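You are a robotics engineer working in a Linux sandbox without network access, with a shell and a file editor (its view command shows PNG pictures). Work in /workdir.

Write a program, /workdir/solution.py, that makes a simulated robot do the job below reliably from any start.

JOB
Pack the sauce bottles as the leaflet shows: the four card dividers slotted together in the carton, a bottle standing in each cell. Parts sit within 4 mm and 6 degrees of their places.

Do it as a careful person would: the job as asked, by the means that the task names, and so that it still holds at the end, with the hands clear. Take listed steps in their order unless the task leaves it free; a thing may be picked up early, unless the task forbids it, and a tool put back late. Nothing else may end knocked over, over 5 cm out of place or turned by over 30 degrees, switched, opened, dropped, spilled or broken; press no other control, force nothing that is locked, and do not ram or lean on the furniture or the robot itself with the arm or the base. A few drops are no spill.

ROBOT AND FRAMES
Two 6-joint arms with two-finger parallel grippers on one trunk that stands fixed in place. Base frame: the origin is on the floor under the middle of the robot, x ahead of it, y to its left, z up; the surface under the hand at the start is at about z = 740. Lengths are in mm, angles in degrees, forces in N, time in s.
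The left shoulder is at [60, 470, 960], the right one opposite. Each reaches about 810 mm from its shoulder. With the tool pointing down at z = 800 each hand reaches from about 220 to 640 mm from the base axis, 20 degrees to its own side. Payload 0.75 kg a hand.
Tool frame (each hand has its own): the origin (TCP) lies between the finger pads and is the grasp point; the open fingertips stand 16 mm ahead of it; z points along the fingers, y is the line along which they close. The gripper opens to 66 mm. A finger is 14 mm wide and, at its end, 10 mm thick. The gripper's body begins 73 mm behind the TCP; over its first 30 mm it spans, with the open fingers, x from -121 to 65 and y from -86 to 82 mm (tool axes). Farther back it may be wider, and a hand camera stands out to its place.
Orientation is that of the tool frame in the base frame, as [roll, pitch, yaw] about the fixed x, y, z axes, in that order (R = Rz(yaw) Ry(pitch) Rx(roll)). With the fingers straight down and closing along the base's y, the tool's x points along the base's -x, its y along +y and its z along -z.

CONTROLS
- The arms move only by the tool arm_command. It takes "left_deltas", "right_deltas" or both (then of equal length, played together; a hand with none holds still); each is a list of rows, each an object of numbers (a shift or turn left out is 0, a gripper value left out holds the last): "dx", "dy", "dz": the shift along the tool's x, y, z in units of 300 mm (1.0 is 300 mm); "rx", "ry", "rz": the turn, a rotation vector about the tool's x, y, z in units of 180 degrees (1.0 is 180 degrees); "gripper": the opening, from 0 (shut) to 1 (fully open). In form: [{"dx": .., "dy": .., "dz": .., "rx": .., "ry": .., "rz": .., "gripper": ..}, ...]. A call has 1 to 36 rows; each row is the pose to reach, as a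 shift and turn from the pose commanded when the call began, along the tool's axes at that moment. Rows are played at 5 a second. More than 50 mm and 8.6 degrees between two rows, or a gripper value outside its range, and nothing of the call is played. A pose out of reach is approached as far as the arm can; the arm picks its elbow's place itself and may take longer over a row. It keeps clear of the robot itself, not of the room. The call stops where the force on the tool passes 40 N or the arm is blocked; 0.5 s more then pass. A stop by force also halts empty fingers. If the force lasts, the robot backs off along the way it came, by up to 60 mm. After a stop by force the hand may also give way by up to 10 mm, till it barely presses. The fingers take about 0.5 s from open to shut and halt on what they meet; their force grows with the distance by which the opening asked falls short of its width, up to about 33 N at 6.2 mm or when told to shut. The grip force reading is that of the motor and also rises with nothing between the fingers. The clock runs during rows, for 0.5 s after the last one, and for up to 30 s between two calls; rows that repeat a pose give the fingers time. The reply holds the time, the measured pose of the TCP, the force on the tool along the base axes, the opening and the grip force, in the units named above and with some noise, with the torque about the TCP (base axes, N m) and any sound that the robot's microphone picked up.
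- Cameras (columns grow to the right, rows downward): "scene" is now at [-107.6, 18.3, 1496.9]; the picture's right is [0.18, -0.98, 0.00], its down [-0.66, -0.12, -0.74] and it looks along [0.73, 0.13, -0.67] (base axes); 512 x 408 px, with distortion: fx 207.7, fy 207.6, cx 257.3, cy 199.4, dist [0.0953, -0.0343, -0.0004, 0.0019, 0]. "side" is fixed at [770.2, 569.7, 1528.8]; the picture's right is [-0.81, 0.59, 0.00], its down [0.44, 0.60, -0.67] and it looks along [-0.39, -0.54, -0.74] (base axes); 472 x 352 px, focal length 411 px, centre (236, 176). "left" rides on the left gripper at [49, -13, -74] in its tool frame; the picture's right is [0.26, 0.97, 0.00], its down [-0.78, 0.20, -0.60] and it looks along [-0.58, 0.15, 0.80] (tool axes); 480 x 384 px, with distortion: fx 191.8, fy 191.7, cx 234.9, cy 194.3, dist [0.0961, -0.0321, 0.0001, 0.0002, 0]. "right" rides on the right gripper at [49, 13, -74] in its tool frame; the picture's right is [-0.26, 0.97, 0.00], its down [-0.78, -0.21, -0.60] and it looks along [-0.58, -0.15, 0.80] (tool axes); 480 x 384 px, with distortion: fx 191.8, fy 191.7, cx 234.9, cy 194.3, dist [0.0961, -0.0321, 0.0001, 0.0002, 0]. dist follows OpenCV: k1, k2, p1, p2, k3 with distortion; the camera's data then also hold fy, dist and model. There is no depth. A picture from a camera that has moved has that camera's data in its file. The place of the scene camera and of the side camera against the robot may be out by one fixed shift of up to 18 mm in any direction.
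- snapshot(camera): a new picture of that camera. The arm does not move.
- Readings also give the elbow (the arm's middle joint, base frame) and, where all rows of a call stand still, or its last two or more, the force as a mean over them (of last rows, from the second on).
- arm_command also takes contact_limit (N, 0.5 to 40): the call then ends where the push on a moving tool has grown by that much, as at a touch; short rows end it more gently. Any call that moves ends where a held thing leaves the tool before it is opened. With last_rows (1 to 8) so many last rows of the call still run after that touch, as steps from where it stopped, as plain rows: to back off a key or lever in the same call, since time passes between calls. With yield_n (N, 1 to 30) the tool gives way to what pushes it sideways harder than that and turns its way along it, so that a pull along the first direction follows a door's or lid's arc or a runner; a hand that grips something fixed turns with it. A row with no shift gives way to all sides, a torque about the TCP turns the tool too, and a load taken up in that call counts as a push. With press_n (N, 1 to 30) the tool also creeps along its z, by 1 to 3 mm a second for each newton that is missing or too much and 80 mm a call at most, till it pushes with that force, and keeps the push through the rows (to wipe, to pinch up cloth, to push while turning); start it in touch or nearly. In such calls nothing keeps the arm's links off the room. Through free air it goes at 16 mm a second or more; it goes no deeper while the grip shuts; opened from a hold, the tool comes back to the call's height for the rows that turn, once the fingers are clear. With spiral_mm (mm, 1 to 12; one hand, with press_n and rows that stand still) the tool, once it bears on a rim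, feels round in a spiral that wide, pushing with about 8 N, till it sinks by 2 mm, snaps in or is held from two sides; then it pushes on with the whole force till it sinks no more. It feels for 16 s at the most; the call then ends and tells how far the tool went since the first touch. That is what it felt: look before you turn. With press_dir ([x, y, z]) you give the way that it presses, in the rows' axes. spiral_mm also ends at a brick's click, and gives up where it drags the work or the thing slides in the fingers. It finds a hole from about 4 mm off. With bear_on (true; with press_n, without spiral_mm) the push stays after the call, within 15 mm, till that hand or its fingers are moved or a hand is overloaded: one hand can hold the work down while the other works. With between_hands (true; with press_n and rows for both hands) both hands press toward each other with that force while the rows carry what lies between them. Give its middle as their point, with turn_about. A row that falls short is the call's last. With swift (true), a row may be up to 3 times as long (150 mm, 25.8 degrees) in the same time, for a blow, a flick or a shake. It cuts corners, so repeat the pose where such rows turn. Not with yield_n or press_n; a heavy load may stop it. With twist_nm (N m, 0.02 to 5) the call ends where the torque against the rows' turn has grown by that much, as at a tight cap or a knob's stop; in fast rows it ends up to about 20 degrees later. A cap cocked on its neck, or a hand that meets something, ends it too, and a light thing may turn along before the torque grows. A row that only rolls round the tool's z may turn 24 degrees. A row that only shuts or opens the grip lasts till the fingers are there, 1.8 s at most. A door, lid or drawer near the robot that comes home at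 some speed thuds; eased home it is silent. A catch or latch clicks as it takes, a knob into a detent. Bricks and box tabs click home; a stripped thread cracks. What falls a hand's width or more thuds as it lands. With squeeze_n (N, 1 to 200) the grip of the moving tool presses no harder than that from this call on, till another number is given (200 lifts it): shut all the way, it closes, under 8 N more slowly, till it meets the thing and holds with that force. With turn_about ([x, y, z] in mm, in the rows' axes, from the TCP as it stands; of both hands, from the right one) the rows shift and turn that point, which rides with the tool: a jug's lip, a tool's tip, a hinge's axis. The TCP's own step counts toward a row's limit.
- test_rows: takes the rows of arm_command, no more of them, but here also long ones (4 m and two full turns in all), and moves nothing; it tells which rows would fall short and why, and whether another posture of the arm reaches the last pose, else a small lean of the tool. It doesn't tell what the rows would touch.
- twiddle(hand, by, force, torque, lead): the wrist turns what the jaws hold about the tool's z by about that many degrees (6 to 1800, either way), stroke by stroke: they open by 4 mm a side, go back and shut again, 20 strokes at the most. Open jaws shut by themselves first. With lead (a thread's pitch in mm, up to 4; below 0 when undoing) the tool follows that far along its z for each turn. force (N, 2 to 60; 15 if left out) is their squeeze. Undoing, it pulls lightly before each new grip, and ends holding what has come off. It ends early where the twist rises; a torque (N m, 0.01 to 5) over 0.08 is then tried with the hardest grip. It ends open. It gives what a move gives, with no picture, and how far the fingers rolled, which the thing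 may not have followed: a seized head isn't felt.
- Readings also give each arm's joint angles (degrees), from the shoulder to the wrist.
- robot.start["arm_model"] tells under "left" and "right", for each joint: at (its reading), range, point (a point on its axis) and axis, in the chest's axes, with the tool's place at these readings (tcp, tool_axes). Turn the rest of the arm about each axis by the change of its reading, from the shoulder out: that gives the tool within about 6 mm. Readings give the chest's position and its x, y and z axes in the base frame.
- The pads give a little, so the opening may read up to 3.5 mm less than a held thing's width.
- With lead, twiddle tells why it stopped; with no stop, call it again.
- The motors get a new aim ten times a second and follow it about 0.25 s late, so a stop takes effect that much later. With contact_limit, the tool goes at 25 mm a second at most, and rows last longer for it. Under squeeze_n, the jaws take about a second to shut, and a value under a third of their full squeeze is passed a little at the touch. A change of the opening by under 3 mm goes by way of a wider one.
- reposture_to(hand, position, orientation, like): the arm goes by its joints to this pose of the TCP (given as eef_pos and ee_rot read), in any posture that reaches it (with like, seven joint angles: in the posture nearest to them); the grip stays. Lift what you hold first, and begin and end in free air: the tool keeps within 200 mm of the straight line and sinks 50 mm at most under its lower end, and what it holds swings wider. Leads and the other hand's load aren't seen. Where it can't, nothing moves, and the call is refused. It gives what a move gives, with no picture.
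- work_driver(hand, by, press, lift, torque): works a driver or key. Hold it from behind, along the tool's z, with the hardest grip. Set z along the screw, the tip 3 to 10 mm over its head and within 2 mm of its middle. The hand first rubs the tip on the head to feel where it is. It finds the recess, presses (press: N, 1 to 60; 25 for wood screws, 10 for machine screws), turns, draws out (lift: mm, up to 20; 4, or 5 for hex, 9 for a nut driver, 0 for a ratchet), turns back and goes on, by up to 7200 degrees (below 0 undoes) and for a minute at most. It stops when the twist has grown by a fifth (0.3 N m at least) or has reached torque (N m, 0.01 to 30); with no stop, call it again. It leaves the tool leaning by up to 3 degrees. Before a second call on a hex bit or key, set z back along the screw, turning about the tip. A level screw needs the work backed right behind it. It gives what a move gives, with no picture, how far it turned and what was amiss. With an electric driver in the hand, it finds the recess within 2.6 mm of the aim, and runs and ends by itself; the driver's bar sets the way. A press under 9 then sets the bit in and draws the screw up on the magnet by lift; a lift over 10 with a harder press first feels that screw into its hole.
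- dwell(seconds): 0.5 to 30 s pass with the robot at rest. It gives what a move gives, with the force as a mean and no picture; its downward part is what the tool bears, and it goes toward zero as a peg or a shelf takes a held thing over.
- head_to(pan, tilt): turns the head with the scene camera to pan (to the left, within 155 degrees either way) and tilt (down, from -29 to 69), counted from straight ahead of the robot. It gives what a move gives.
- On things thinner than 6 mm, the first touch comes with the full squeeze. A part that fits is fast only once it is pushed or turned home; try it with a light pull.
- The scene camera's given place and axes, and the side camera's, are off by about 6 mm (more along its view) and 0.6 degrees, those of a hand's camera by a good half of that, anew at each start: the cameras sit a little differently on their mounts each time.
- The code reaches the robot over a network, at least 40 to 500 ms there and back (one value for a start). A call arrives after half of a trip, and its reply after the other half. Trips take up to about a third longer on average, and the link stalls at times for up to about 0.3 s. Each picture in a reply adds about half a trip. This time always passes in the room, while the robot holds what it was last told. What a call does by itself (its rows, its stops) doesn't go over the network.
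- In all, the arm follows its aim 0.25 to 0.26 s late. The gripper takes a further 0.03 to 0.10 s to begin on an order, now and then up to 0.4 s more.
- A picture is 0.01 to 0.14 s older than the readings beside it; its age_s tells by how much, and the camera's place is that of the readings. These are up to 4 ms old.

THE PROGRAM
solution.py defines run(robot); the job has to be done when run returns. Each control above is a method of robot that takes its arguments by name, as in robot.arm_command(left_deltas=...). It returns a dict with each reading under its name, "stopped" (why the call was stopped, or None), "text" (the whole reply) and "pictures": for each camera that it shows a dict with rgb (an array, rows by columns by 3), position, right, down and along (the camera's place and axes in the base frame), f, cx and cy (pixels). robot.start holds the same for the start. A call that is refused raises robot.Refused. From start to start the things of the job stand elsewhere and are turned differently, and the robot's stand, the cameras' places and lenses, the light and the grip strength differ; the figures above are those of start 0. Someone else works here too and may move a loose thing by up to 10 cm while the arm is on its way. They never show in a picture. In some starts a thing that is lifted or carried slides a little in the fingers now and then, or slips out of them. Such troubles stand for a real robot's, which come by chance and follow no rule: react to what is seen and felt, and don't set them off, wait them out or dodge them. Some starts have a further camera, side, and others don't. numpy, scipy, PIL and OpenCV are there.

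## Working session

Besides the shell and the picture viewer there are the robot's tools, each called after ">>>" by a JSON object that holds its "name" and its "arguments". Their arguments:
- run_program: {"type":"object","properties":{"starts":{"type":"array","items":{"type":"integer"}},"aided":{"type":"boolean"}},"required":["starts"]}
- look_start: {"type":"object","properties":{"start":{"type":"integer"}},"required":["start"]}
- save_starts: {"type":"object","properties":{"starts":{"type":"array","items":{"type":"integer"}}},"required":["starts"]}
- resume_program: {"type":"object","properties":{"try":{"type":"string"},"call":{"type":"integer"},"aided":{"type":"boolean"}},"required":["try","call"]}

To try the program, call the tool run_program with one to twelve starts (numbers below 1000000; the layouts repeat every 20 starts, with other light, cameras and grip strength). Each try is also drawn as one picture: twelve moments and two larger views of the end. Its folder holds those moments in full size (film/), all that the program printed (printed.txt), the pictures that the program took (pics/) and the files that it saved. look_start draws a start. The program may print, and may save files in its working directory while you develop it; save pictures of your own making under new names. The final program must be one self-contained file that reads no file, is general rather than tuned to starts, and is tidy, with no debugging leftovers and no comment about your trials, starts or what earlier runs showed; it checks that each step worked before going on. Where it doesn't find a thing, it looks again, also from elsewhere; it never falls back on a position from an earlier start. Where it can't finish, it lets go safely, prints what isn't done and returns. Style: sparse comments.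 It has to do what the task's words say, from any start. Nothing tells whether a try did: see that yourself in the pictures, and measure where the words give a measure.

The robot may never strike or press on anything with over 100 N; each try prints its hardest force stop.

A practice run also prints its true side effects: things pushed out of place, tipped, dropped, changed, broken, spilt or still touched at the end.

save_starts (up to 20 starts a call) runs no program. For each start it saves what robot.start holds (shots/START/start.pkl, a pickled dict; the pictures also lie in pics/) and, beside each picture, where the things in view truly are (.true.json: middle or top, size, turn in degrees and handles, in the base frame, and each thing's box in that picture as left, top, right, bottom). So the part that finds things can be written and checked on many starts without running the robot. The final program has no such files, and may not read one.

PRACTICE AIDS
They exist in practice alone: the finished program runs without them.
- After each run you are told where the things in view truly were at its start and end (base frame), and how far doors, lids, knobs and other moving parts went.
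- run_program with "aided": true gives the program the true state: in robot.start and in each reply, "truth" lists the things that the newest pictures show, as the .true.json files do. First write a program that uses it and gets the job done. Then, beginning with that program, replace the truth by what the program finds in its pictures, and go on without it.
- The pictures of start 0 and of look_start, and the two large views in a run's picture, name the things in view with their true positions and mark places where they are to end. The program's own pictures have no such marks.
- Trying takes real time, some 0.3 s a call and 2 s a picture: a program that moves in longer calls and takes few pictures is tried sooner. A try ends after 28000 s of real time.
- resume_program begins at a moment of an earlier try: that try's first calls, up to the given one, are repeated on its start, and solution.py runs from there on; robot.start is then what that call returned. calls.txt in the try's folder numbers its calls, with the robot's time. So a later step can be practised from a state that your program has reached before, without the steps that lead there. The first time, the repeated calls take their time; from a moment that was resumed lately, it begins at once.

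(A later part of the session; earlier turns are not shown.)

```bash
cd /workdir && cat dev/p1_geom.py dev/p2_vision.py
```

```text
"""Packs nine sauce bottles into a carton with four slotted card dividers."""
import copy
import functools
import itertools

import cv2
import numpy as np
from numpy.linalg import inv, norm
from scipy import ndimage
from scipy.optimize import linear_sum_assignment
from scipy.spatial import Delaunay
from scipy.spatial.distance import cdist
from scipy.spatial.transform import Rotation

TABLE = 740.0
BOX_HALF, BOX_HIGH, BOX_WALL, BOX_FLOOR = 78.5, 104.0, 3.8, 4.5
PAD_FACE, PAD_TOP, PITCH, SLIT = 67.5, 85.5, 46.0, 4.0
CARD_HALF, CARD_HIGH, CARD_THICK = 73.0, 80.0, 3.0
RACK_FLOOR, RACK_PITCH = 6.0, 45.0
BOTTLE_R, BOTTLE_HIGH, CAP_WIDE = 19.0, 96.0, 21.6
REACH = 597.0
UP = np.array([0.0, 0.0, 1.0])
DOWN = np.diag([-1.0, 1.0, -1.0])
HAND_HULL = np.array(list(itertools.product(np.linspace(-121, 65, 7), np.linspace(-86, 86, 7), (-73, -110, -150)))
                     + list(itertools.product((-45, 0, 45), (-45, 0, 45), (-190, -230))))


def rz(deg):
    c, s = np.cos(np.radians(deg)), np.sin(np.radians(deg))
    return np.array([[c, -s, 0], [s, c, 0], [0, 0, 1]])


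def ry(deg):
    c, s = np.cos(np.radians(deg)), np.sin(np.radians(deg))
    return np.array([[c, 0, s], [0, 1, 0], [-s, 0, c]])


def pose(R=np.eye(3), p=(0, 0, 0)):
    T = np.eye(4)
    T[:3, :3], T[:3, 3] = R, p
    return T


def shift(x, y, z):
    return pose(p=(x, y, z))


def twist(v):
    """Pose from a shift (mm) and a rotation vector (degrees)."""
    return pose(cv2.Rodrigues(np.radians(np.asarray(v[3:], float)))[0], v[:3])


def untwist(T):
    R = T[:3, :3]
    v = np.array([R[2, 1] - R[1, 2], R[0, 2] - R[2, 0], R[1, 0] - R[0, 1]]) / 2
    if np.trace(R) > 2.99:
        return np.r_[T[:3, 3], np.degrees(v) * (1 + v @ v / 6)]
    return np.r_[T[:3, 3], Rotation.from_matrix(R).as_rotvec(degrees=True)]


def blend(A, B, t):
    return A @ twist(untwist(inv(A) @ B) * t)


def apply(T, P):
    return np.asarray(P, float) @ T[:3, :3].T + T[:3, 3]


def unit(v):
    return v / np.maximum(norm(v, axis=-1, keepdims=True), 1e-9)


def wrap(deg, period=360.0):
    return (deg + period / 2) % period - period / 2


def heading(v):
    return np.degrees(np.arctan2(v[1], v[0]))


def tilt(T):
    return np.degrees(np.arccos(np.clip(T[2, 2], -1, 1)))


def hand_pose(p, yaw, lean=0.0):
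    """Fingers down, leaning toward the heading yaw, closing across it."""
    return pose(rz(yaw) @ ry(-lean) @ DOWN, p)


@functools.lru_cache(None)
def hand_points(opening):
    """Points on the fingers and on the front of the gripper's body, in the tool frame."""
    z, marks = np.arange(17.0, -54, -5), [-53, -34, -13, 12.7, 18]
    back, front = np.interp(z, marks, [28, 18, 13.5, 7.9, 6]), np.interp(z, marks, [-27, -21, -14, -4.8, -4])
    thick = np.interp(z, marks, [26, 22, 15, 5, 4])
    fingers = [np.c_[x, way * (opening / 2 + y), z] for x in (back, front, 0 * z) for y in (0 * z, thick) for way in (-1, 1)]
    return np.vstack(fingers + [list(itertools.product(np.linspace(-121, 65, 14), np.linspace(-86, 86, 13), [-73]))])


class Kinematics:
    UPPER, FOREARM, HAND = np.array([59.55, 0, 300.0]), 300.0, 199.8
    JOINTS = [0, 1, 3, 4, 5, 6]

    def __init__(self, start, side):
        model = start["arm_model"][side]
        self.shoulder = np.add(model["point"][1], np.round(start["chest position"]))
        self.sign = np.sign(model["axis"][0][2])
        self.range = np.array(model["range"])[self.JOINTS]

    def chain(self, q):
        """Tool pose, joint axes and a point on each axis."""
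        s = self.sign
        R0 = rz(s * q[0])
        elbow = self.shoulder + R0 @ ry(q[1]) @ self.UPPER
        R1 = R0 @ ry(q[1] + q[2])
        wrist = elbow + R1[:, 2] * self.FOREARM
        R2 = R1 @ rz(s * q[3])
        R3 = R2 @ ry(q[4]) @ rz(s * q[5])
        axes = np.array([s * UP, R0[:, 1], R0[:, 1], s * R1[:, 2], R2[:, 1], s * R3[:, 2]])
        points = np.array([self.shoulder, self.shoulder, elbow, wrist, wrist, wrist])
        return pose(R3, wrist + R3[:, 2] * self.HAND), axes, points

    def forward(self, q):
        return self.chain(q)[0]

    def stretch(self, T):
        return norm(T[:3, 3] - T[:3, 2] * self.HAND - self.shoulder)

    def inverse(self, T):
        w = T[:3, 3] - T[:3, 2] * self.HAND - self.shoulder
        a, b, d = norm(self.UPPER), self.FOREARM, norm(w)
        if not 100 < d < a + b:
            return None
        bend = np.arccos((d * d - a * a - b * b) / (2 * a * b))
        upper = np.arctan2(norm(w[:2]), w[2]) - np.arctan2(b * np.sin(bend), a + b * np.cos(bend))
        offset = np.arctan2(self.UPPER[0], self.UPPER[2])
        q1, q2 = np.degrees([upper - offset, bend + offset])
        R = (rz(heading(w)) @ ry(q1 + q2)).T @ T[:3, :3]
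        q4 = np.degrees(np.arccos(np.clip(R[2, 2], -1, 1)))
        s = self.sign
        return np.array([s * heading(w), q1, q2, s * heading(R[:, 2]), q4, s * heading([-R[2, 0], R[2, 1]])])

    def clamp(self, T, limit=604.0):
        """T, drawn toward the shoulder as far as the arm's length demands."""
        excess = max(self.stretch(T) - limit, 0)
        return shift(*(-excess * unit(T[:3, 3] - T[:3, 2] * self.HAND - self.shoulder))) @ T

    def reaches(self, T, limit=REACH):
        q = self.inverse(T)
        return (q is not None and self.stretch(T) < limit and q[4] > 14 and abs(q[3]) < 100
                and (q > self.range[:, 0] + 4).all() and (q < self.range[:, 1] - 4).all())

    def weight(self, q, load):
        """Gravity torque on each joint (N m) with a load (kg) at the fingers."""
        T, axes, points = self.chain(q)
        elbow, wrist = points[2], points[3]
        parts = [(0.9, (self.shoulder + elbow) / 2, 2), (0.8, (elbow + wrist) / 2, 3),
                 (0.9, wrist + T[:3, 2] * 90, 6), (load, T[:3, 3], 6)]
        torque = np.zeros(6)
        for mass, at, n in parts:
            arm = at - points[:n]
            torque[:n] += mass * 0.00981 * (axes[:n, 1] * arm[:, 0] - axes[:n, 0] * arm[:, 1])
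        return torque


# Colour steps across an edge, as weights on log RGB, and which of them parts two materials.
WARMER = np.array([1.0, 0.0, -1.0])
BRIGHTER = np.ones(3) / 3 / 0.22
REDDER = np.array([1.0, -1.0, 0.0]) / 0.3
YELLOWER = np.array([0.0, 1.0, -1.0]) / 0.35
ROOM, PAD, CARD, LIT, GROOVE, KRAFT, WOOD, RED, LABEL, CAP = range(10)
STEPS = np.zeros((10, 10, 3))
for inner, outers, change in (
        (CARD, [ROOM], WARMER / 0.2), (CARD, [PAD], WARMER / 0.13), (LIT, [ROOM], WARMER / 0.2), (LIT, [PAD], WARMER / 0.13),
        (LIT, [CARD, KRAFT], BRIGHTER), (GROOVE, [PAD, CARD, LIT], -BRIGHTER),
        (KRAFT, [ROOM, PAD], WARMER / 0.25), (KRAFT, [CARD], WARMER / 0.09),
        (WOOD, [ROOM], WARMER / 0.25), (WOOD, [CARD, LIT], WARMER / 0.2), (LABEL, [ROOM], 2 * REDDER),
        (RED, [ROOM, PAD, CARD, LIT, KRAFT, WOOD, LABEL], REDDER),
        (CAP, [ROOM, PAD, CARD, LIT, KRAFT, WOOD, RED, LABEL], YELLOWER)):
    STEPS[inner, outers], STEPS[outers, inner] = change, -change


def lookup(image, uv):
    flat = uv.reshape(-1, 2).astype(np.float32)
    grid = np.vstack([flat, np.zeros((1024 - len(flat) % 1024, 2), np.float32)]).reshape(-1, 1024, 2)
    out = cv2.remap(image, grid, None, cv2.INTER_LINEAR, borderMode=cv2.BORDER_REPLICATE)
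    return out.reshape((-1,) + image.shape[2:])[:len(flat)].reshape(uv.shape[:-1] + image.shape[2:])


class View:
    def __init__(self, picture):
        self.rgb = picture["rgb"]
        U, _, V = np.linalg.svd(np.c_[picture["right"], picture["down"], picture["along"]])
        self.given = pose(U @ V, picture["position"])
        self.f = np.array([picture["f"], picture.get("fy", picture["f"])])
        self.c = np.array([picture["cx"], picture["cy"]])
        self.dist = np.array(picture.get("dist", np.zeros(5)), float)
        self.size = np.array(self.rgb.shape[1::-1])
        self.smooth = cv2.GaussianBlur(self.rgb.astype(np.float32), (0, 0), 0.5)
        self.log = np.log(cv2.GaussianBlur(self.smooth, (0, 0), 0.5) + 6)
        self.free = np.ones(self.rgb.shape[:2], np.uint8)

    def without_shadows(self):
        """The same view with all dark tones alike, so that only the fingers' outer edges show."""
        view = copy.copy(self)
        view.log = np.maximum(self.log, np.percentile(self.log, 90) - 0.95)
        return view

    def pix(self, X):
        depth = np.maximum(X[..., 2], 1e-3)
        x, y = X[..., 0] / depth, X[..., 1] / depth
        r2 = np.minimum(x * x + y * y, 3.0)
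        k1, k2, p1, p2, k3 = self.dist
        g = 1 + r2 * (k1 + r2 * (k2 + r2 * k3))
        u = x * g + 2 * p1 * x * y + p2 * (r2 + 2 * x * x)
        v = y * g + p1 * (r2 + 2 * y * y) + 2 * p2 * x * y
        return np.stack([u, v], -1) * self.f + self.c

    def rays(self, uv):
        K = np.array([[self.f[0], 0, self.c[0]], [0, self.f[1], self.c[1]], [0, 0, 1]])
        uv = np.asarray(uv, float).reshape(-1, 1, 2)
        xy = cv2.undistortPointsIter(uv, K, self.dist, None, None, (3, 30, 1e-6))[:, 0]
        return np.c_[xy, np.ones(len(xy))]

    def shows(self, X):
        uv = self.pix(X)
        inside = (X[..., 2] > 15) & (uv > 3).all(-1) & (uv < self.size - 4).all(-1)
        inside &= np.hypot(X[..., 0], X[..., 1]) < 1.55 * X[..., 2]
        return inside & (lookup(self.free, np.clip(uv, -1, 1e3)) > 0)

    def cover(self, X, margin):
        """Rules out the pixels in the convex hull of these camera-frame points."""
        X = X[(X[:, 2] > 10) & (norm(X[:, :2], axis=1) < 2.5 * X[:, 2])]
        if len(X) < 3:
            return
        hull = cv2.convexHull(self.pix(X).astype(np.int32))
        cv2.fillConvexPoly(self.free, hull, 0)
        cv2.polylines(self.free, [hull], True, 0, 2 * margin + 1)

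    def normals(self, T, P, along, outward):
        """Picture normals of edges through P, on the side that outward points to."""
        uv = self.pix(apply(T, P))
        t = unit(self.pix(apply(T, P + along * 0.1)) - uv)
        n = np.c_[-t[:, 1], t[:, 0]]
        rate = ((self.pix(apply(T, P + outward * 0.1)) - uv) * n).sum(1) / 0.1
        return n * np.where(rate < 0, -1, 1)[:, None], np.abs(rate)

    def slopes(self, T, P, n):
        uv = self.pix(apply(T, P))
        return np.stack([((self.pix(apply(T @ twist(e * 0.01), P)) - uv) * n).sum(1) / 0.01 for e in np.eye(6)], 1)

    def across(self, image, uv, n, offsets):
        t = np.c_[n[:, 1], -n[:, 0]]
        line = uv[:, None] + offsets[None, :, None] * n[:, None]
        return sum(lookup(image, line + k * t[:, None]) for k in (-1, 0, 1)) / 3

    def edges(self, uv, n, want, reach):
        """Offset along n, to a fraction of a pixel, and strength of the best matching edge."""
        offsets = np.arange(-reach - 2, reach + 2.01, 0.5)
        level = (self.across(self.log, uv, n, offsets) * want[:, None]).sum(2)
        colour = self.across(self.smooth, uv, n, offsets)
        step = level[:, 6:] - level[:, :-6]
        k = (step * (1 - 0.4 * (offsets[3:-3] / (reach + 1)) ** 2)).argmax(1)
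        row = np.arange(len(uv))
        rise = ((colour[:, 2:] - colour[:, :-2]) * unit(colour[row, k + 6] - colour[row, k])[:, None]).sum(2)
        near = np.clip(k[:, None] + np.arange(5), 1, rise.shape[1] - 2)
        j = near[row, rise[row[:, None], near].argmax(1)]
        a, b, c = rise[row, j - 1], rise[row, j], rise[row, j + 1]
        fine = np.clip(0.5 * (a - c) / np.minimum(a - 2 * b + c, -1e-6), -1, 1)
        return offsets[1:-1][j] + 0.5 * fine, np.clip((step[row, k] - 0.3) / 0.6, 0, 1)


def cast(bodies, rays):
    """Distance to, and material of, what each camera ray meets first."""
    depth, material = np.full(len(rays), np.inf), np.full(len(rays), ROOM)
    for shape, T in bodies:
        low, high = apply(T, shape.bounds)
        i = np.nonzero(norm(np.cross(rays, low + high), axis=1) < norm(high - low))[0]
        if len(i):
            d, m = shape.cast(inv(T)[:3, 3], rays[i] @ T[:3, :3])
            material[i] = np.where(d < depth[i], m, material[i])
            depth[i] = np.minimum(d, depth[i])
    return depth, material


class Shape:
    def corners(self):
        return np.array(list(itertools.product(*self.bounds.T)))

    def outline(self, view, T, others, side=1.2):
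        """Points on the edges that show, their normals in the picture and the colour steps due there."""
        bodies, eye = [(self, T)] + list(others), inv(T)[:3, 3]
        P, along = self.lines(eye)
        X = apply(T, P)
        i = np.nonzero(view.shows(X))[0]
        i = i[cast(bodies, unit(X[i]))[0] > norm(X[i], axis=1) - self.DEEP]
        outward = unit(np.cross(P[i] - eye, along[i]))
        n, rate = view.normals(T, P[i], along[i], outward)
        step = outward @ T[:3, :3].T * (side / np.maximum(rate, 1e-3))[:, None]
        want = STEPS[cast(bodies, unit(X[i] + step))[1], cast(bodies, unit(X[i] - step))[1]]
        good = want.any(1)
        return P[i][good], n[good], want[good]


class Blocks(Shape):
    """A body of boxes (low corner, high corner, material); a LIT box is card with a light top edge."""
    DEEP = 1.0

    def __init__(self, boxes, gap=3.0):
        self.low, self.high, self.material = (np.array(v) for v in zip(*boxes))
        self.bounds = np.array([self.low.min(0), self.high.max(0)])
        P, along = [], []
        for (low, high, material), axis in itertools.product(boxes, range(3)):
            count = int((high[axis] - low[axis] - 5) / gap) * (material != GROOVE)
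            for u, v in itertools.product((low, high), repeat=2):
                p = np.zeros((max(count, 0), 3))
                p[:, axis] = np.linspace(low[axis] + 4, high[axis] - 4, len(p))
                p[:, (axis + 1) % 3], p[:, (axis + 2) % 3] = u[(axis + 1) % 3], v[(axis + 2) % 3]
                P.append(p)
                along.append(np.tile(np.eye(3)[axis], (len(p), 1)))
        self.P, self.along = np.vstack(P), np.vstack(along)

    def lines(self, eye):
        return self.P, self.along

    def cast(self, origin, rays):
        rays = np.where(np.abs(rays) < 1e-9, 1e-9, rays)[:, None]
        a, b = (self.low - origin) / rays, (self.high - origin) / rays
        enter, leave = np.minimum(a, b), np.maximum(a, b).min(2)
        depth = enter.max(2)
        depth = np.where((depth < leave) & (depth > 0), depth, np.inf)
        k, row = depth.argmin(1), np.arange(len(rays))
        material = self.material[k]
        return depth[row, k], np.where((material == LIT) & (enter[row, k].argmax(1) < 2), CARD, material)

    def distance(self, P):
        return norm(np.maximum(np.maximum(self.low - P[:, None], P[:, None] - self.high), 0), axis=2).min(1)


class Bottle(Shape):
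    """Cones stacked along z: height, radius and the material from there up."""
    PROFILE = [(0.0, 0.0, RED), (0.1, 18.0, RED), (13.1, 19.0, LABEL), (45.7, 19.0, RED), (55.8, 18.4, RED),
               (76.0, 8.3, RED), (79.7, 8.3, CAP), (79.8, 10.8, CAP), (95.9, 10.8, CAP), (96.0, 0.0, CAP)]
    RINGS, SIDES = (2, 3, 4, 7, 8), (2, 3, 4, 7)
    DEEP = 3.0
    bounds = np.array([[-BOTTLE_R, -BOTTLE_R, 0], [BOTTLE_R, BOTTLE_R, BOTTLE_HIGH]])

    def __init__(self):
        self.z, self.r, self.material = (np.array(v) for v in zip(*self.PROFILE))
        self.slope = np.diff(self.r) / np.diff(self.z)

    def lines(self, eye):
        P, along = [], []
        for k in self.RINGS:
            a = np.linspace(0, 2 * np.pi, int(24 + 1.5 * self.r[k]), endpoint=False)
            P.append(np.c_[self.r[k] * np.cos(a), self.r[k] * np.sin(a), 0 * a + self.z[k]])
            along.append(np.c_[-np.sin(a), np.cos(a), 0 * a])
        for k in self.SIDES:
            graze = (self.r[k] + self.slope[k] * (eye[2] - self.z[k])) / max(norm(eye[:2]), 1e-6)
            for way in (-1, 1) if abs(graze) < 0.95 else ():
                a = np.arctan2(eye[1], eye[0]) + way * np.arccos(graze)
                line = np.array([self.slope[k] * np.cos(a), self.slope[k] * np.sin(a), 1])
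                rise = np.arange(2.0, self.z[k + 1] - self.z[k] - 1, 2.5)
                P.append([self.r[k] * np.cos(a), self.r[k] * np.sin(a), self.z[k]] + rise[:, None] * line)
                along.append(np.tile(unit(line), (len(rise), 1)))
        return np.vstack(P), np.vstack(along)

    def cast(self, origin, rays):
        r, grow = self.r[:-1] + self.slope * (origin[2] - self.z[:-1]), self.slope * rays[:, 2:]
        a = (rays[:, :2] ** 2).sum(1)[:, None] - grow ** 2
        b = (rays[:, :2] @ origin[:2])[:, None] - r * grow
        square = b * b - a * (origin[:2] @ origin[:2] - r * r)
        depth = (-b - np.sqrt(np.maximum(square, 0))) / np.where(np.abs(a) < 1e-9, 1e-9, a)
        z = origin[2] + depth * rays[:, 2:]
        depth = np.where((square > 0) & (depth > 0) & (z >= self.z[:-1]) & (z <= self.z[1:]), depth, np.inf)
        return depth.min(1), self.material[depth.argmin(1)]

    def distance(self, P):
        z = np.clip(P[:, 2], 0.1, BOTTLE_HIGH - 0.1)
        return np.hypot(np.maximum(norm(P[:, :2], axis=1) - np.interp(z, self.z, self.r), 0), P[:, 2] - z)


def turned(boxes, T):
    corners = [(apply(T, low), apply(T, high), material) for low, high, material in boxes]
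    return [(np.minimum(a, b), np.maximum(a, b), material) for a, b, material in corners]


def carton_boxes():
    h, i, s = BOX_HALF, BOX_HALF - BOX_WALL, PITCH / 2
    side = [((i, -h, 2), (h, h, BOX_HIGH), KRAFT)]
    for a, b in ((-i, -s - SLIT / 2), (-s + SLIT / 2, s - SLIT / 2), (s + SLIT / 2, i)):
        side.append(((PAD_FACE, a, BOX_FLOOR), (i, b, PAD_TOP), PAD))
    side += [((PAD_FACE, y - SLIT / 2, BOX_FLOOR), (i, y + SLIT / 2, PAD_TOP - 3), GROOVE) for y in (-s, s)]
    floor = [((-i, -i, 2), (i, i, BOX_FLOOR), KRAFT)]
    return floor + [box for k in range(4) for box in turned(side, pose(rz(90 * k)))]


def card_boxes(slots_up):
    """A divider along x, standing on z = 0."""
    h, t, s, half = CARD_HALF, CARD_THICK / 2, PITCH / 2, CARD_HIGH / 2
    whole, cut = ((0, half), (half, CARD_HIGH))[::1 if slots_up else -1]
    boxes = [((-h, -t, whole[0]), (h, t, whole[1]), CARD if slots_up else LIT)]
    for a, b in ((-h, -s - SLIT / 2), (-s + SLIT / 2, s - SLIT / 2), (s + SLIT / 2, h)):
        boxes.append(((a, -t, cut[0]), (b, t, cut[1]), LIT if slots_up else CARD))
    return boxes + [((x - SLIT / 2, -t, max(cut[0], 2)), (x + SLIT / 2, t, min(cut[1], CARD_HIGH - 2)), GROOVE) for x in (-s, s)]


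def rack_boxes():
    boxes = [((-62, -85, 0), (62, 85, RACK_FLOOR), WOOD)]
    for x, y in itertools.product((-50, 50), RACK_PITCH * np.arange(-2, 3)):
        boxes.append(((x - 8, max(y - 20.5, -85), RACK_FLOOR), (x + 8, min(y + 20.5, 85), 30), WOOD))
    return boxes


class Fingers:
    """The outline of both fingers in the tool frame."""
    LINES = (((7.9, 4.9, 12.7), (13.5, 15.0, -13.3), (1, 0, 0), 14),
             ((-4.8, 1.1, 12.7), (-23.7, 6.0, -43.3), (-1, 0, 0), 24),
             ((-4.0, 0.7, 16.4), (2.0, 0.7, 18.2), (0, 0, 1), 4))
    PARTS = (((7, 1, 17), (-5, 1, 18), (7, 4, 16), (-5, 4, 17), (18, 4, -34), (18, 22, -34), (-27, 6, -52), (-27, 24, -52)),
             ((18, 4, -34), (18, 23, -34), (26, 4, -40), (26, 24, -40), (28, 5, -48), (28, 24, -48), (20, 6, -60),
              (20, 26, -60), (-27, 6, -52), (-27, 26, -52), (-20, 4, -75), (-20, 26, -75)))

    def __init__(self, gap):
        self.gap = gap

    def both(self, P):
        return [(np.add(P, [0, self.gap / 2, 0])) * [1, k, 1] for k in (-1, 1)]

    def hide(self, view, T):
        for part in self.PARTS:
            for P in self.both(part):
                view.cover(apply(T, P), 4)

    def outline(self, view, T, others):
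        lines = [(np.linspace(a, b, count), unit(b - a), outward) for *ends, outward, count in self.LINES
                 for a, b in self.both(ends)]
        P = np.vstack([line[0] for line in lines])
        along, outward = (np.vstack([np.tile(line[k], (len(line[0]), 1)) for line in lines]) for k in (1, 2))
        return P, view.normals(T, P, along, outward)[0], np.tile(BRIGHTER * 0.7, (len(P), 1))


class Fit:
    """Finds a shape's pose in a picture, from a guess with covariance."""

    def __init__(self, view, shape, guess, cov, others=()):
        self.view, self.shape, self.guess, self.others = view, shape, guess, others
        self.cov = cov + 1e-6 * np.eye(6)
        self.T, self.info, self.score, self.count = guess, np.zeros((6, 6)), 0.0, 0
        if self.search(self.cov) > 12:
            self.search(self.cov / 9)
        for reach in (3, 2, 2):
            self.polish(reach)

    def outline(self):
        P, n, want = self.shape.outline(self.view, self.T, self.others)
        return P, n, want, self.view.pix(apply(self.T, P)), self.view.slopes(self.T, P, n)

    def search(self, cov):
        P, n, want, uv, J = self.outline()
        if len(P) < 12:
            return 0
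        keep = np.linspace(0, len(P) - 1, min(len(P), 220)).astype(int)
        n, want, uv, J = n[keep], want[keep], uv[keep], J[keep]
        spread = np.sqrt(np.einsum("ij,jk,ik->i", J, cov, J))
        reach = int(min(3.5 * np.percentile(spread, 85), 60))
        if reach < 3:
            return reach
        level = (self.view.across(self.view.log, uv, n, np.arange(-reach - 1.5, reach + 2)) * want[:, None]).sum(2)
        table = np.clip(level[:, 3:] - level[:, :-3], -0.3, 1)
        rng = np.random.default_rng(0)
        root, weight = np.linalg.cholesky(cov), inv(cov)
        tries = 1.3 * rng.normal(size=(3000, 6)) @ root.T
        for scale in np.geomspace(0.5, 0.4 / reach, 8):
            soft = ndimage.gaussian_filter1d(ndimage.maximum_filter1d(table, 1 + 2 * int(scale * reach / 8)),
                                             max(0.6, scale * reach / 10))
            cell = np.clip(np.rint(tries @ J.T).astype(int) + reach, 0, 2 * reach)
            merit = soft[np.arange(len(J)), cell].mean(1) - 0.004 * np.einsum("ij,jk,ik->i", tries, weight, tries)
            best = tries[np.argsort(-merit)[:60]]
            a, b, c = best[rng.integers(0, len(best), (3, 1500))]
            tries = np.vstack([best, a + 0.4 * (b - c) * rng.random((1500, 1)) + scale * rng.normal(size=(1500, 6)) @ root.T])
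        self.T = self.T @ twist(best[0])
        return reach

    def polish(self, reach):
        P, n, want, uv, J = self.outline()
        self.count = len(P)
        if len(P) < 12:
            self.score = 0.0
            return
        offset, strength = self.view.edges(uv, n, want, reach)
        drift, prior, step = untwist(inv(self.guess) @ self.T), inv(self.cov), np.zeros(6)
        trust = 1 / (0.3 + len(P) / 150)
        for width in (reach, reach * 0.6, reach * 0.4):
            w = trust * strength / (1 + ((offset - J @ step) / width) ** 2) ** 2
            self.info = J.T @ (J * w[:, None])
            step = np.linalg.solve(self.info + prior, J.T @ (w * offset) - prior @ drift)
        self.T = self.T @ twist(step)
        slack = 0.8 + 0.35 * norm(J[:, :3], axis=1)
        self.points, self.support = P, strength * (np.abs(offset - J @ step) < slack)
        self.score = self.support.mean()


def cap_rays(view):
    """Camera rays through the middles of yellow spots, and the spots' areas."""
    red, green, blue = np.moveaxis(view.log, 2, 0)
    yellow = (green - blue > 0.6) & (red - green < 0.42) & (green > np.log(35)) & (view.free > 0)
    _, _, stats, middles = cv2.connectedComponentsWithStats(yellow.astype(np.uint8))
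    return [(view.rays(uv)[0], area) for uv, area in zip(middles[1:], stats[1:, 4]) if area > 4]


def footprints(view, camera, cell=5.0):
    """Poses of the best carton-sized squares that hide the table's colour."""
    x, y = np.meshgrid(np.arange(170, 760, cell), np.arange(-450, 560, cell), indexing="ij")
    layers = []
    for height in (8, 75):
        X = apply(inv(camera), np.dstack([x, y, 0 * x + TABLE + height]))
        red, green, blue = np.moveaxis(lookup(view.log, view.pix(X)), 2, 0)
        seen = view.shows(X)
        lit = seen & (green > np.percentile(view.log[..., 1], 90) - 1.3)
        if lit.sum() < 100:
            return []
        warmth = np.clip((red - green - np.percentile((red - green)[lit], 25) - 0.1) / 0.12, -1, 1)
        layers.append(np.where(lit, warmth, -1.0 * seen))
    solid, side = np.minimum(*layers).astype(np.float32), np.arange(-130, 131, cell)
    yaws, merit = np.arange(-45, 45, 7.5), []
    for yaw in yaws:
        edge = np.abs(np.dstack(np.meshgrid(side, side, indexing="ij")) @ rz(yaw)[:2, :2]).max(2)
        merit.append(cv2.filter2D(solid, -1, (edge < 75) / 900 - (np.abs(edge - 90) < 10) / 1200))
    merit, found = np.array(merit), []
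    for _ in range(4):
        k, i, j = np.unravel_index(merit.argmax(), merit.shape)
        if merit[k, i, j] > 0.2:
            found.append(pose(rz(yaws[k]), (x[i, j], y[i, j], TABLE)))
        merit[:, np.hypot(x - x[i, j], y - y[i, j]) < 110] = 0
    return found
```

```bash
cd /workdir && cat dev/p3_world.py dev/p4_scene.py
```

```text
class Trouble(Exception):
    """A step went wrong and may be tried again."""


class Failure(Exception):
    """The job can't be finished."""


class Belief:
    """Joint Gaussian estimate of the arms' errors, the cameras' mounts and the things' places."""

    def __init__(self):
        self.x, self.P, self.slots = np.zeros(0), np.zeros((0, 0)), {}

    def reset(self, key, spread):
        if key not in self.slots:
            self.slots[key] = np.arange(len(self.x), len(self.x) + len(spread))
            self.x, self.P = np.pad(self.x, (0, len(spread))), np.pad(self.P, (0, len(spread)))
        i = self.slots[key]
        self.x[i], self.P[i], self.P[:, i] = 0, 0, 0
        self.P[i, i] = np.square(spread)

    def loosen(self, key, spread):
        i = self.slots[key]
        self.P[i, i] += np.square(spread)

    def fade(self, key, keep, spread):
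        i = self.slots[key]
        self.x[i] *= keep
        self.P[i] *= keep
        self.P[:, i] *= keep
        self.P[i, i] += (1 - keep ** 2) * np.square(spread)

    def __getitem__(self, key):
        return self.x[self.slots[key]]

    def fit(self, view, shape, function, keys, others=()):
        """Fits a shape whose pose in the camera's frame is a function of the state."""
        T = function()
        back, H = inv(T), np.zeros((6, len(self.x)))
        for i in {i for key in keys for i in self.slots[key]}:
            self.x[i] += 0.01
            H[:, i] = untwist(back @ function()) / 0.01
            self.x[i] -= 0.01
        fit = Fit(view, shape, T, H @ self.P @ H.T, others)
        fit.function, fit.H = function, H
        return fit

    def absorb(self, fit):
        gain = self.P @ fit.H.T
        for _ in range(2):
            self.x += gain @ np.linalg.solve(fit.cov, untwist(inv(fit.function()) @ fit.T))
        self.P -= gain @ fit.info @ np.linalg.solve(np.eye(6) + fit.cov @ fit.info, gain.T)
        self.P = (self.P + self.P.T) / 2


class Thing:
    """A rigid thing that stands in the room, or rides with a holder: a hand or another thing."""

    def __init__(self, belief, name, shape=None):
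        self.belief, self.name, self.shape = belief, name, shape
        self.holder = self.base = self.pivot = None

    def place(self, T, spread, holder=None, pivot=0.0):
        self.holder, self.base, self.pivot = holder, T @ shift(0, 0, pivot), shift(0, 0, -pivot)
        self.belief.reset(self, spread)

    def local(self):
        return self.base @ twist(self.belief[self]) @ self.pivot

    def pose(self):
        return self.holder.pose() @ self.local() if self.holder else self.local()

    def distance(self, P):
        return self.shape.distance(apply(inv(self.pose()), P))

    def roam(self):
        """How far it may have strayed unseen."""
        if isinstance(self.holder, Arm):
            return [4, 0, 4, 0, 5, 0]
        return [2, 2, 5, 2, 2, 1] if self.holder else [6, 6, 0, 0, 0, 3]

    @property
    def keys(self):
        return [self] + (self.holder.keys if self.holder else [])

    @property
    def at(self):
        return self.pose()[:3, 3]

    @property
    def yaw(self):
        return heading(self.pose()[:3, 0])


class Head:
    def __init__(self, robot, belief):
        self.robot, self.belief, self.keys, self.given = robot, belief, [self], None
        belief.reset(self, [12, 12, 12, 0.6, 0.6, 0.6])

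    def snapshot(self):
        self.robot.head_to(pan=0, tilt=52)
        view = View(self.robot.snapshot(camera="scene")["pictures"]["scene"])
        self.belief.loosen(self, [1, 1, 1, 0.05, 0.05, 0.05])
        self.given = view.given
        return view

    def camera(self):
        return self.given @ twist(self.belief[self])


class Arm:
    OPEN = 66.0
    WOBBLE = np.array([1.5, 1.5, 1.5, 0.5, 0.5, 0.5])

    def __init__(self, robot, side, belief):
        self.robot, self.side, self.belief = robot, side, belief
        self.kin = Kinematics(robot.start, side)
        self.way = -self.kin.sign
        self.mount = pose(Rotation.from_euler("xyz", [-36.67, 0, 90 - 14.85 * self.way], degrees=True).as_matrix(),
                          [48.6, -12.9 * self.way, -73.9])
        self.keys = [side + name for name in (" joints", " sag", " wobble", " mount")]
        spreads = ([0.6, 0.6, 0.9, 2, 2, 2], [0, 0.08, 0.15, 1.5, 1.5, 0], self.WOBBLE, [3, 3, 3, 0.35, 0.35, 0.35])
        for key, spread in zip(self.keys, spreads):
            belief.reset(key, spread)
        self.home = hand_pose((280, 380 * self.way, 1090), -20 * self.way)
        self.load, self.opening, self.held, self.held_gap, self.calibrations = 0.0, self.OPEN, None, 0.0, 0
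        self.drag = np.outer([1, -1], [0.33, 0.34, 0.24, 0.22, 0.17, 0.34])
        self.q = self.command = None
        self.take(robot.start)

    def take(self, reply):
        self.gap = reply[self.side + "_finger_gap"]
        turn = Rotation.from_euler("xyz", reply[self.side + "_ee_rot"], degrees=True)
        self.set_reading(pose(turn.as_matrix(), reply[self.side + "_eef_pos"]))

    def set_reading(self, T):
        q = self.kin.inverse(self.kin.clamp(T, 605.5))
        if self.q is not None:
            self.belief.fade(self.keys[2], np.exp(-norm(q - self.q) / 60), self.WOBBLE)
        self.read, self.q = T, q

    def pose(self, q=None):
        """Where the tool truly is at these joint readings."""
        q = self.q if q is None else q
        offset, sag, wobble = (self.belief[key] for key in self.keys[:3])
        return self.kin.forward(q + offset + sag * self.kin.weight(q, self.load)) @ twist(wobble)

    def camera_in_hand(self):
        return self.mount @ twist(self.belief[self.keys[3]])

    def camera(self):
        return self.pose() @ self.camera_in_hand()

    def viewpoint(self, target, lean, distance):
        """The pose that shows the target frame's origin beyond the fingers, seen along its heading."""
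        T = hand_pose((0, 0, 0), heading(target[:3, 0]), lean)
        return shift(*(target[:3, 3] - apply(T @ self.mount, distance * unit(np.array([0, -0.54, 1]))))) @ T

    def body(self):
        """Convex sets of points that wrap the hand, the forearm and the upper arm."""
        shoulder, elbow, wrist = self.kin.chain(self.q)[2][1:4]
        cube = np.array(list(itertools.product((-45, 45), repeat=3)))
        return [apply(self.pose(), HAND_HULL), np.vstack([wrist + cube, elbow + cube]), np.vstack([elbow + cube, shoulder + cube])]

    def calibrate(self, view):
        fit = self.belief.fit(view.without_shadows(), Fingers(self.gap), lambda: inv(self.camera_in_hand()), self.keys[3:])
        if fit.score > 0.55:
            self.belief.absorb(fit)
            self.calibrations += 1

    def snapshot(self):
        view = View(self.robot.snapshot(camera=self.side)["pictures"][self.side])
        self.set_reading(view.given @ inv(self.mount))
        self.belief.loosen(self.keys[2], self.WOBBLE / 6)
        if self.calibrations < 3 and self.gap > 28:
            self.calibrate(view)
        return view

    def reading_for(self, T):
        """The pose that is read when the tool is truly at T."""
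        reading = self.kin.clamp(T)
        for _ in range(4):
            reading = self.kin.clamp(reading @ inv(self.pose(self.kin.inverse(reading))) @ T)
        return reading

    def reposture(self, T):
        """Goes to an absolute pose, which fixes the commanded pose that later rows count from."""
        self.take(self.robot.reposture_to(hand=self.side, position=T[:3, 3].tolist(),
                                          orientation=Rotation.from_matrix(T[:3, :3]).as_euler("xyz", degrees=True).tolist()))
        self.command = T

    def send(self, poses, **options):
        steps, last = [], self.command
        for T in poses:
            move = untwist(inv(last) @ T)
            count = int(max(norm(move[:3]) / 48, norm(move[3:]) / 8.3)) + 1
            steps += [blend(last, T, (i + 1) / count) for i in range(count)]
            last = T
        while steps:
            moves = (untwist(inv(self.command) @ T) for T in steps[:36])
            values = [np.r_[move[:3] / 300, move[3:] / 180, self.opening / self.OPEN]
                      for move in itertools.takewhile(lambda move: norm(move[3:]) < 170, moves)]
            rows = [dict(zip(("dx", "dy", "dz", "rx", "ry", "rz", "gripper"), row.tolist())) for row in values]
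            reply = self.robot.arm_command(**{self.side + "_deltas": rows}, **options)
            self.command, steps = steps[len(rows) - 1], steps[len(rows):]
            self.take(reply)
            if reply["stopped"]:
                self.command = self.read.copy()
                raise Trouble("the %s arm stopped: %s" % (self.side, reply["stopped"]))

    def lag(self):
        return self.q - self.kin.inverse(self.kin.clamp(self.command, 605.5))

    def trail(self, q, ways):
        """How far the joints trail their commands, by friction and weight, after running these ways."""
        torque = self.kin.weight(q, self.load)
        return np.where(ways > 0, self.drag[1], self.drag[0]) + 0.14 * torque - 0.05 * ways * np.abs(torque)

    def go(self, *targets, speed=60.0, opening=None, free=True):
        """Moves in straight lines, leading each joint by what its friction makes it trail."""
        self.opening = self.opening if opening is None else opening
        path, A = [], self.read
        for B in map(self.reading_for, targets):
            step = untwist(inv(A) @ B)
            count = int(max(norm(step[:3]) / speed, norm(step[3:]) / (0.3 * speed)) * 5) + 1
            shares = np.arange(1, count + 1) / count
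            if speed > 70 and count > 2:
                shares = np.arange(1, count + 4) / (count + 3)
                shares = 0.4 * shares + 0.3 * (1 - np.cos(np.pi * shares))
            path += [self.kin.inverse(self.kin.clamp(blend(A, B, t))) for t in shares]
            A = B
        start, last, lag, ways, poses = self.q, self.q, self.lag(), np.zeros(6), []
        for q in path:
            moved = np.abs(q - last) > 0.04
            ways, last = np.where(moved, np.sign(q - last), ways), np.where(moved, q, last)
            poses.append(self.kin.clamp(self.kin.forward(q - np.where(ways != 0, self.trail(q, ways), lag))))
        self.send(poses)
        if free:
            surprise = np.clip(self.lag() - self.trail(self.q, ways), -0.5, 0.5) * ((self.q - start) * ways > 0.3)
            self.drag += 0.25 * surprise * [ways < 0, ways > 0]

    def miss(self, T, points=((0, 0, 8),)):
        """How far these tool points lie beside their places at T, and how far above."""
        offsets = apply(self.pose(), points) - apply(T, points)
        return norm(offsets[:, :2], axis=1).max(), offsets[:, 2].mean()

    def settle(self, T, within, points=((0, 0, 8),)):
        for _ in range(4):
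            beside, above = self.miss(T, points)
            if beside < within and abs(above) < 2.5:
                return
            self.go(T, speed=25)
            within *= 1.15

    def grip(self, opening, **options):
        self.opening = opening
        self.send([self.command] * 2, **options)

    def hold(self, thing, T, height, load):
        """The fingers centre and square what they grip: only its place in their plane is free."""
        local = inv(self.pose()) @ T @ shift(0, 0, height)
        local = pose(ry(heading(local[[2, 0], 2])), local[:3, 3] * (1, 0, 1)) @ shift(0, 0, -height)
        thing.place(local, [1.5, 0.4, 1.2, 0.3, 1.5, 0.3], self, height)
        self.held, self.load, self.held_gap = thing, load, self.gap

    def holds(self):
        return self.gap > 0.55 * self.held_gap

    def check_hold(self):
        if not self.holds():
            raise Trouble("the %s has slipped out of the fingers" % self.held.name)

    def release(self, opening, lift):
        self.grip(opening)
        self.held, self.load = None, 0.0
        now = self.pose()
        self.go(shift(0, 0, 20) @ now, shift(0, 0, lift) @ now)

    def headroom(self, T):
        """How far the tool must rise from T for it and its load to pass over all things."""
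        points = apply(self.held.local(), self.held.shape.corners()) if self.held else hand_points(self.opening)
        return max(TABLE + BOX_HIGH + 22 - apply(T, points)[:, 2].min(), 0)

    def rise(self):
        now = self.pose()
        if self.headroom(now) > 4:
            self.go(shift(0, 0, min(self.headroom(now), 30)) @ now, shift(0, 0, self.headroom(now) + 1) @ now)

    def travel(self, T, opening=None):
        """Goes over all things to T, or to the lowest clear place above it."""
        self.rise()
        T = shift(0, 0, self.headroom(T)) @ T
        if norm(untwist(inv(self.pose()) @ T)) > 4 or opening not in (None, self.opening):
            self.go(T, speed=110 if self.held else 170, opening=opening)

    def park(self):
        if norm(self.pose()[:3, 3] - self.home[:3, 3]) > 40:
            self.travel(self.home)




PLACES = [shift(0, (k - 1.5) * RACK_PITCH, RACK_FLOOR) for k in range(4)]
SLOTS = [pose(rz(yaw), (x * PITCH, y * PITCH, BOX_FLOOR)) for x, y, yaw in ((0.5, 0, -90), (-0.5, 0, -90), (0, 0.5, 0), (0, -0.5, 0))]
CELLS = [shift(x * PITCH, y * PITCH, BOX_FLOOR) for x in (1, 0, -1) for y in (1, 0, -1)]


def standing(p, yaw=0.0):
    return pose(rz(yaw), (p[0], p[1], TABLE))


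def beside(T, P):
    """How far these points lie from the carton's footprint at T."""
    return norm(np.maximum(np.abs(apply(inv(T), P)[..., :2]) - BOX_HALF, 0), axis=-1)


class Scene:
    """Where the carton, the rack, the dividers and the bottles are, as the cameras show them."""
    FRESH = [20, 20, 0.3, 0.1, 0.1, 6]

    def __init__(self, belief, arms):
        self.belief, self.arms = belief, arms
        self.carton, self.rack = Thing(belief, "carton"), Thing(belief, "rack")
        self.stock, self.slots_up, self.seated = [0, 1, 2, 3], None, []
        self.card, self.bottles, self.packed = None, [], {}
        self.rebuild()

    def rebuild(self):
        ups = (0, 1) if self.slots_up is None else self.slots_up
        self.rack.shape = Blocks(rack_boxes() + [box for k in self.stock for box in turned(card_boxes(k in ups), PLACES[k])])
        self.carton.shape = Blocks(carton_boxes() + [box for k in self.seated for box in turned(card_boxes(k < 2), SLOTS[k])])

    def things(self):
        return [thing for thing in [self.carton, self.rack, self.card] + self.bottles if thing and thing.base is not None]

    def loose(self):
        return [bottle for bottle in self.bottles if not bottle.holder]

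    def clearance(self, T, opening, but=None):
        P = apply(T, hand_points(opening))
        near = [thing for thing in self.things() if thing is not but and norm(thing.at - T[:3, 3]) < 280]
        return min([thing.distance(P).min() for thing in near], default=100.0)

    def view(self, eye):
        view = eye.snapshot()
        view.eye, back = eye, inv(eye.camera())
        for arm in self.arms:
            Fingers(arm.gap).hide(view, back @ arm.pose())
            for part in arm.body() if arm is not eye else ():
                view.cover(apply(back, part), 2)
        return view

    def measure(self, view, thing):
        eye = view.eye
        others = [(other.shape, inv(eye.camera()) @ other.pose()) for other in self.things() if other is not thing]
        return self.belief.fit(view, thing.shape, lambda: inv(eye.camera()) @ thing.pose(), eye.keys + thing.keys, others)

    def track(self, view, thing, need=0.5):
        """True where the thing shows at or near its place, False where it doesn't, None where that place is hidden."""
        fit = self.measure(view, thing)
        if fit.count < 20:
            return None
        if fit.score < 0.7:
            saved = self.belief.P.copy()
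            self.belief.loosen(thing, thing.roam())
            wide = self.measure(view, thing)
            if wide.score > max(fit.score + 0.1, need):
                fit = wide
            else:
                self.belief.P = saved
        if fit.score > need:
            self.belief.absorb(fit)
        return fit.score > need

    def look(self, eye, *things):
        view = self.view(eye)
        for thing in things:
            if not self.track(view, thing):
                raise Trouble("the %s isn't where it was" % thing.name)
        return view

    def find_box(self, view, thing):
        """Looks for the carton or the rack at its last place, then all over the table."""
        last = None if thing.base is None else thing.pose()
        if last is not None:
            self.belief.loosen(thing, [1, 1, 0, 0, 0, 0.5])
            if self.track(view, thing, 0.55):
                return True
        period = 90 if thing is self.carton else 180
        usual = thing.yaw if last is not None else 0 if thing is self.carton else -50
        seeds = [standing(T[:3, 3], usual + wrap(heading(T[:3, 0]) + turn - usual, period))
                 for T in footprints(view, view.eye.camera()) for turn in range(0, period, 90)]
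        if last is not None:
            seeds += [shift(x, y, 0) @ last for x, y in itertools.product((-80, -40, 0, 40, 80), repeat=2)]
        best, best_score = last, 0.55
        for T in seeds:
            thing.place(T, self.FRESH)
            fit = self.measure(view, thing)
            if fit.count > 40 and fit.score > best_score:
                best, best_score = T, fit.score
            if best_score > 0.7:
                break
        if best is None:
            thing.base = None
            return False
        thing.place(best, self.FRESH)
        return bool(self.track(view, thing, 0.55))

    def find_bottles(self, view):
        """Confirms or forgets the known bottles on the table and adds new ones."""
        for bottle in self.loose():
            self.belief.loosen(bottle, [0.5, 0.5, 0, 0, 0, 0])
            if self.track(view, bottle, 0.45) is False:
                self.bottles.remove(bottle)
        camera = view.eye.camera()
        for ray, _ in sorted(cap_rays(view), key=lambda cap: -cap[1]):
            ray = camera[:3, :3] @ unit(ray)
            p = camera[:3, 3] + ray * (TABLE + 90 - camera[2, 3]) / min(ray[2], -1e-3)
            if ray[2] > -0.3 or norm(p[:2] - (450, 0)) > 560 or any(norm(p[:2] - other.at[:2]) < 30 for other in self.bottles):
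                continue
            if self.carton.base is not None and beside(self.carton.pose(), p) < 5:
                continue
            bottle = Thing(self.belief, "bottle", Bottle())
            bottle.place(standing(p), [7, 7, 0.3, 0.1, 0.1, 0])
            fit = self.measure(view, bottle)
            if fit.count > 20 and fit.score > 0.52:
                self.belief.absorb(fit)
                self.bottles.append(bottle)

    def read_slots(self, view):
        """Tells the dividers that stand with their slots up by the notches in their top edges."""
        depth = []
        for T in PLACES:
            x = np.arange(-45, 45.1, 0.5)
            X = apply(inv(view.eye.camera()) @ self.rack.pose() @ T, np.c_[x, 0 * x, 0 * x + CARD_HIGH])
            level = lookup(view.log, view.pix(X)).mean(1)
            dips = (ndimage.median_filter(level, 41) - level) * view.shows(X)
            depth.append(sum(dips[np.abs(x - middle) < 4].max() for middle in (-PITCH / 2, PITCH / 2)))
        order = np.argsort(depth)
        if depth[order[2]] > depth[order[1]] + 0.08:
            self.slots_up = order[2:].tolist()
            self.rebuild()
        return depth
```

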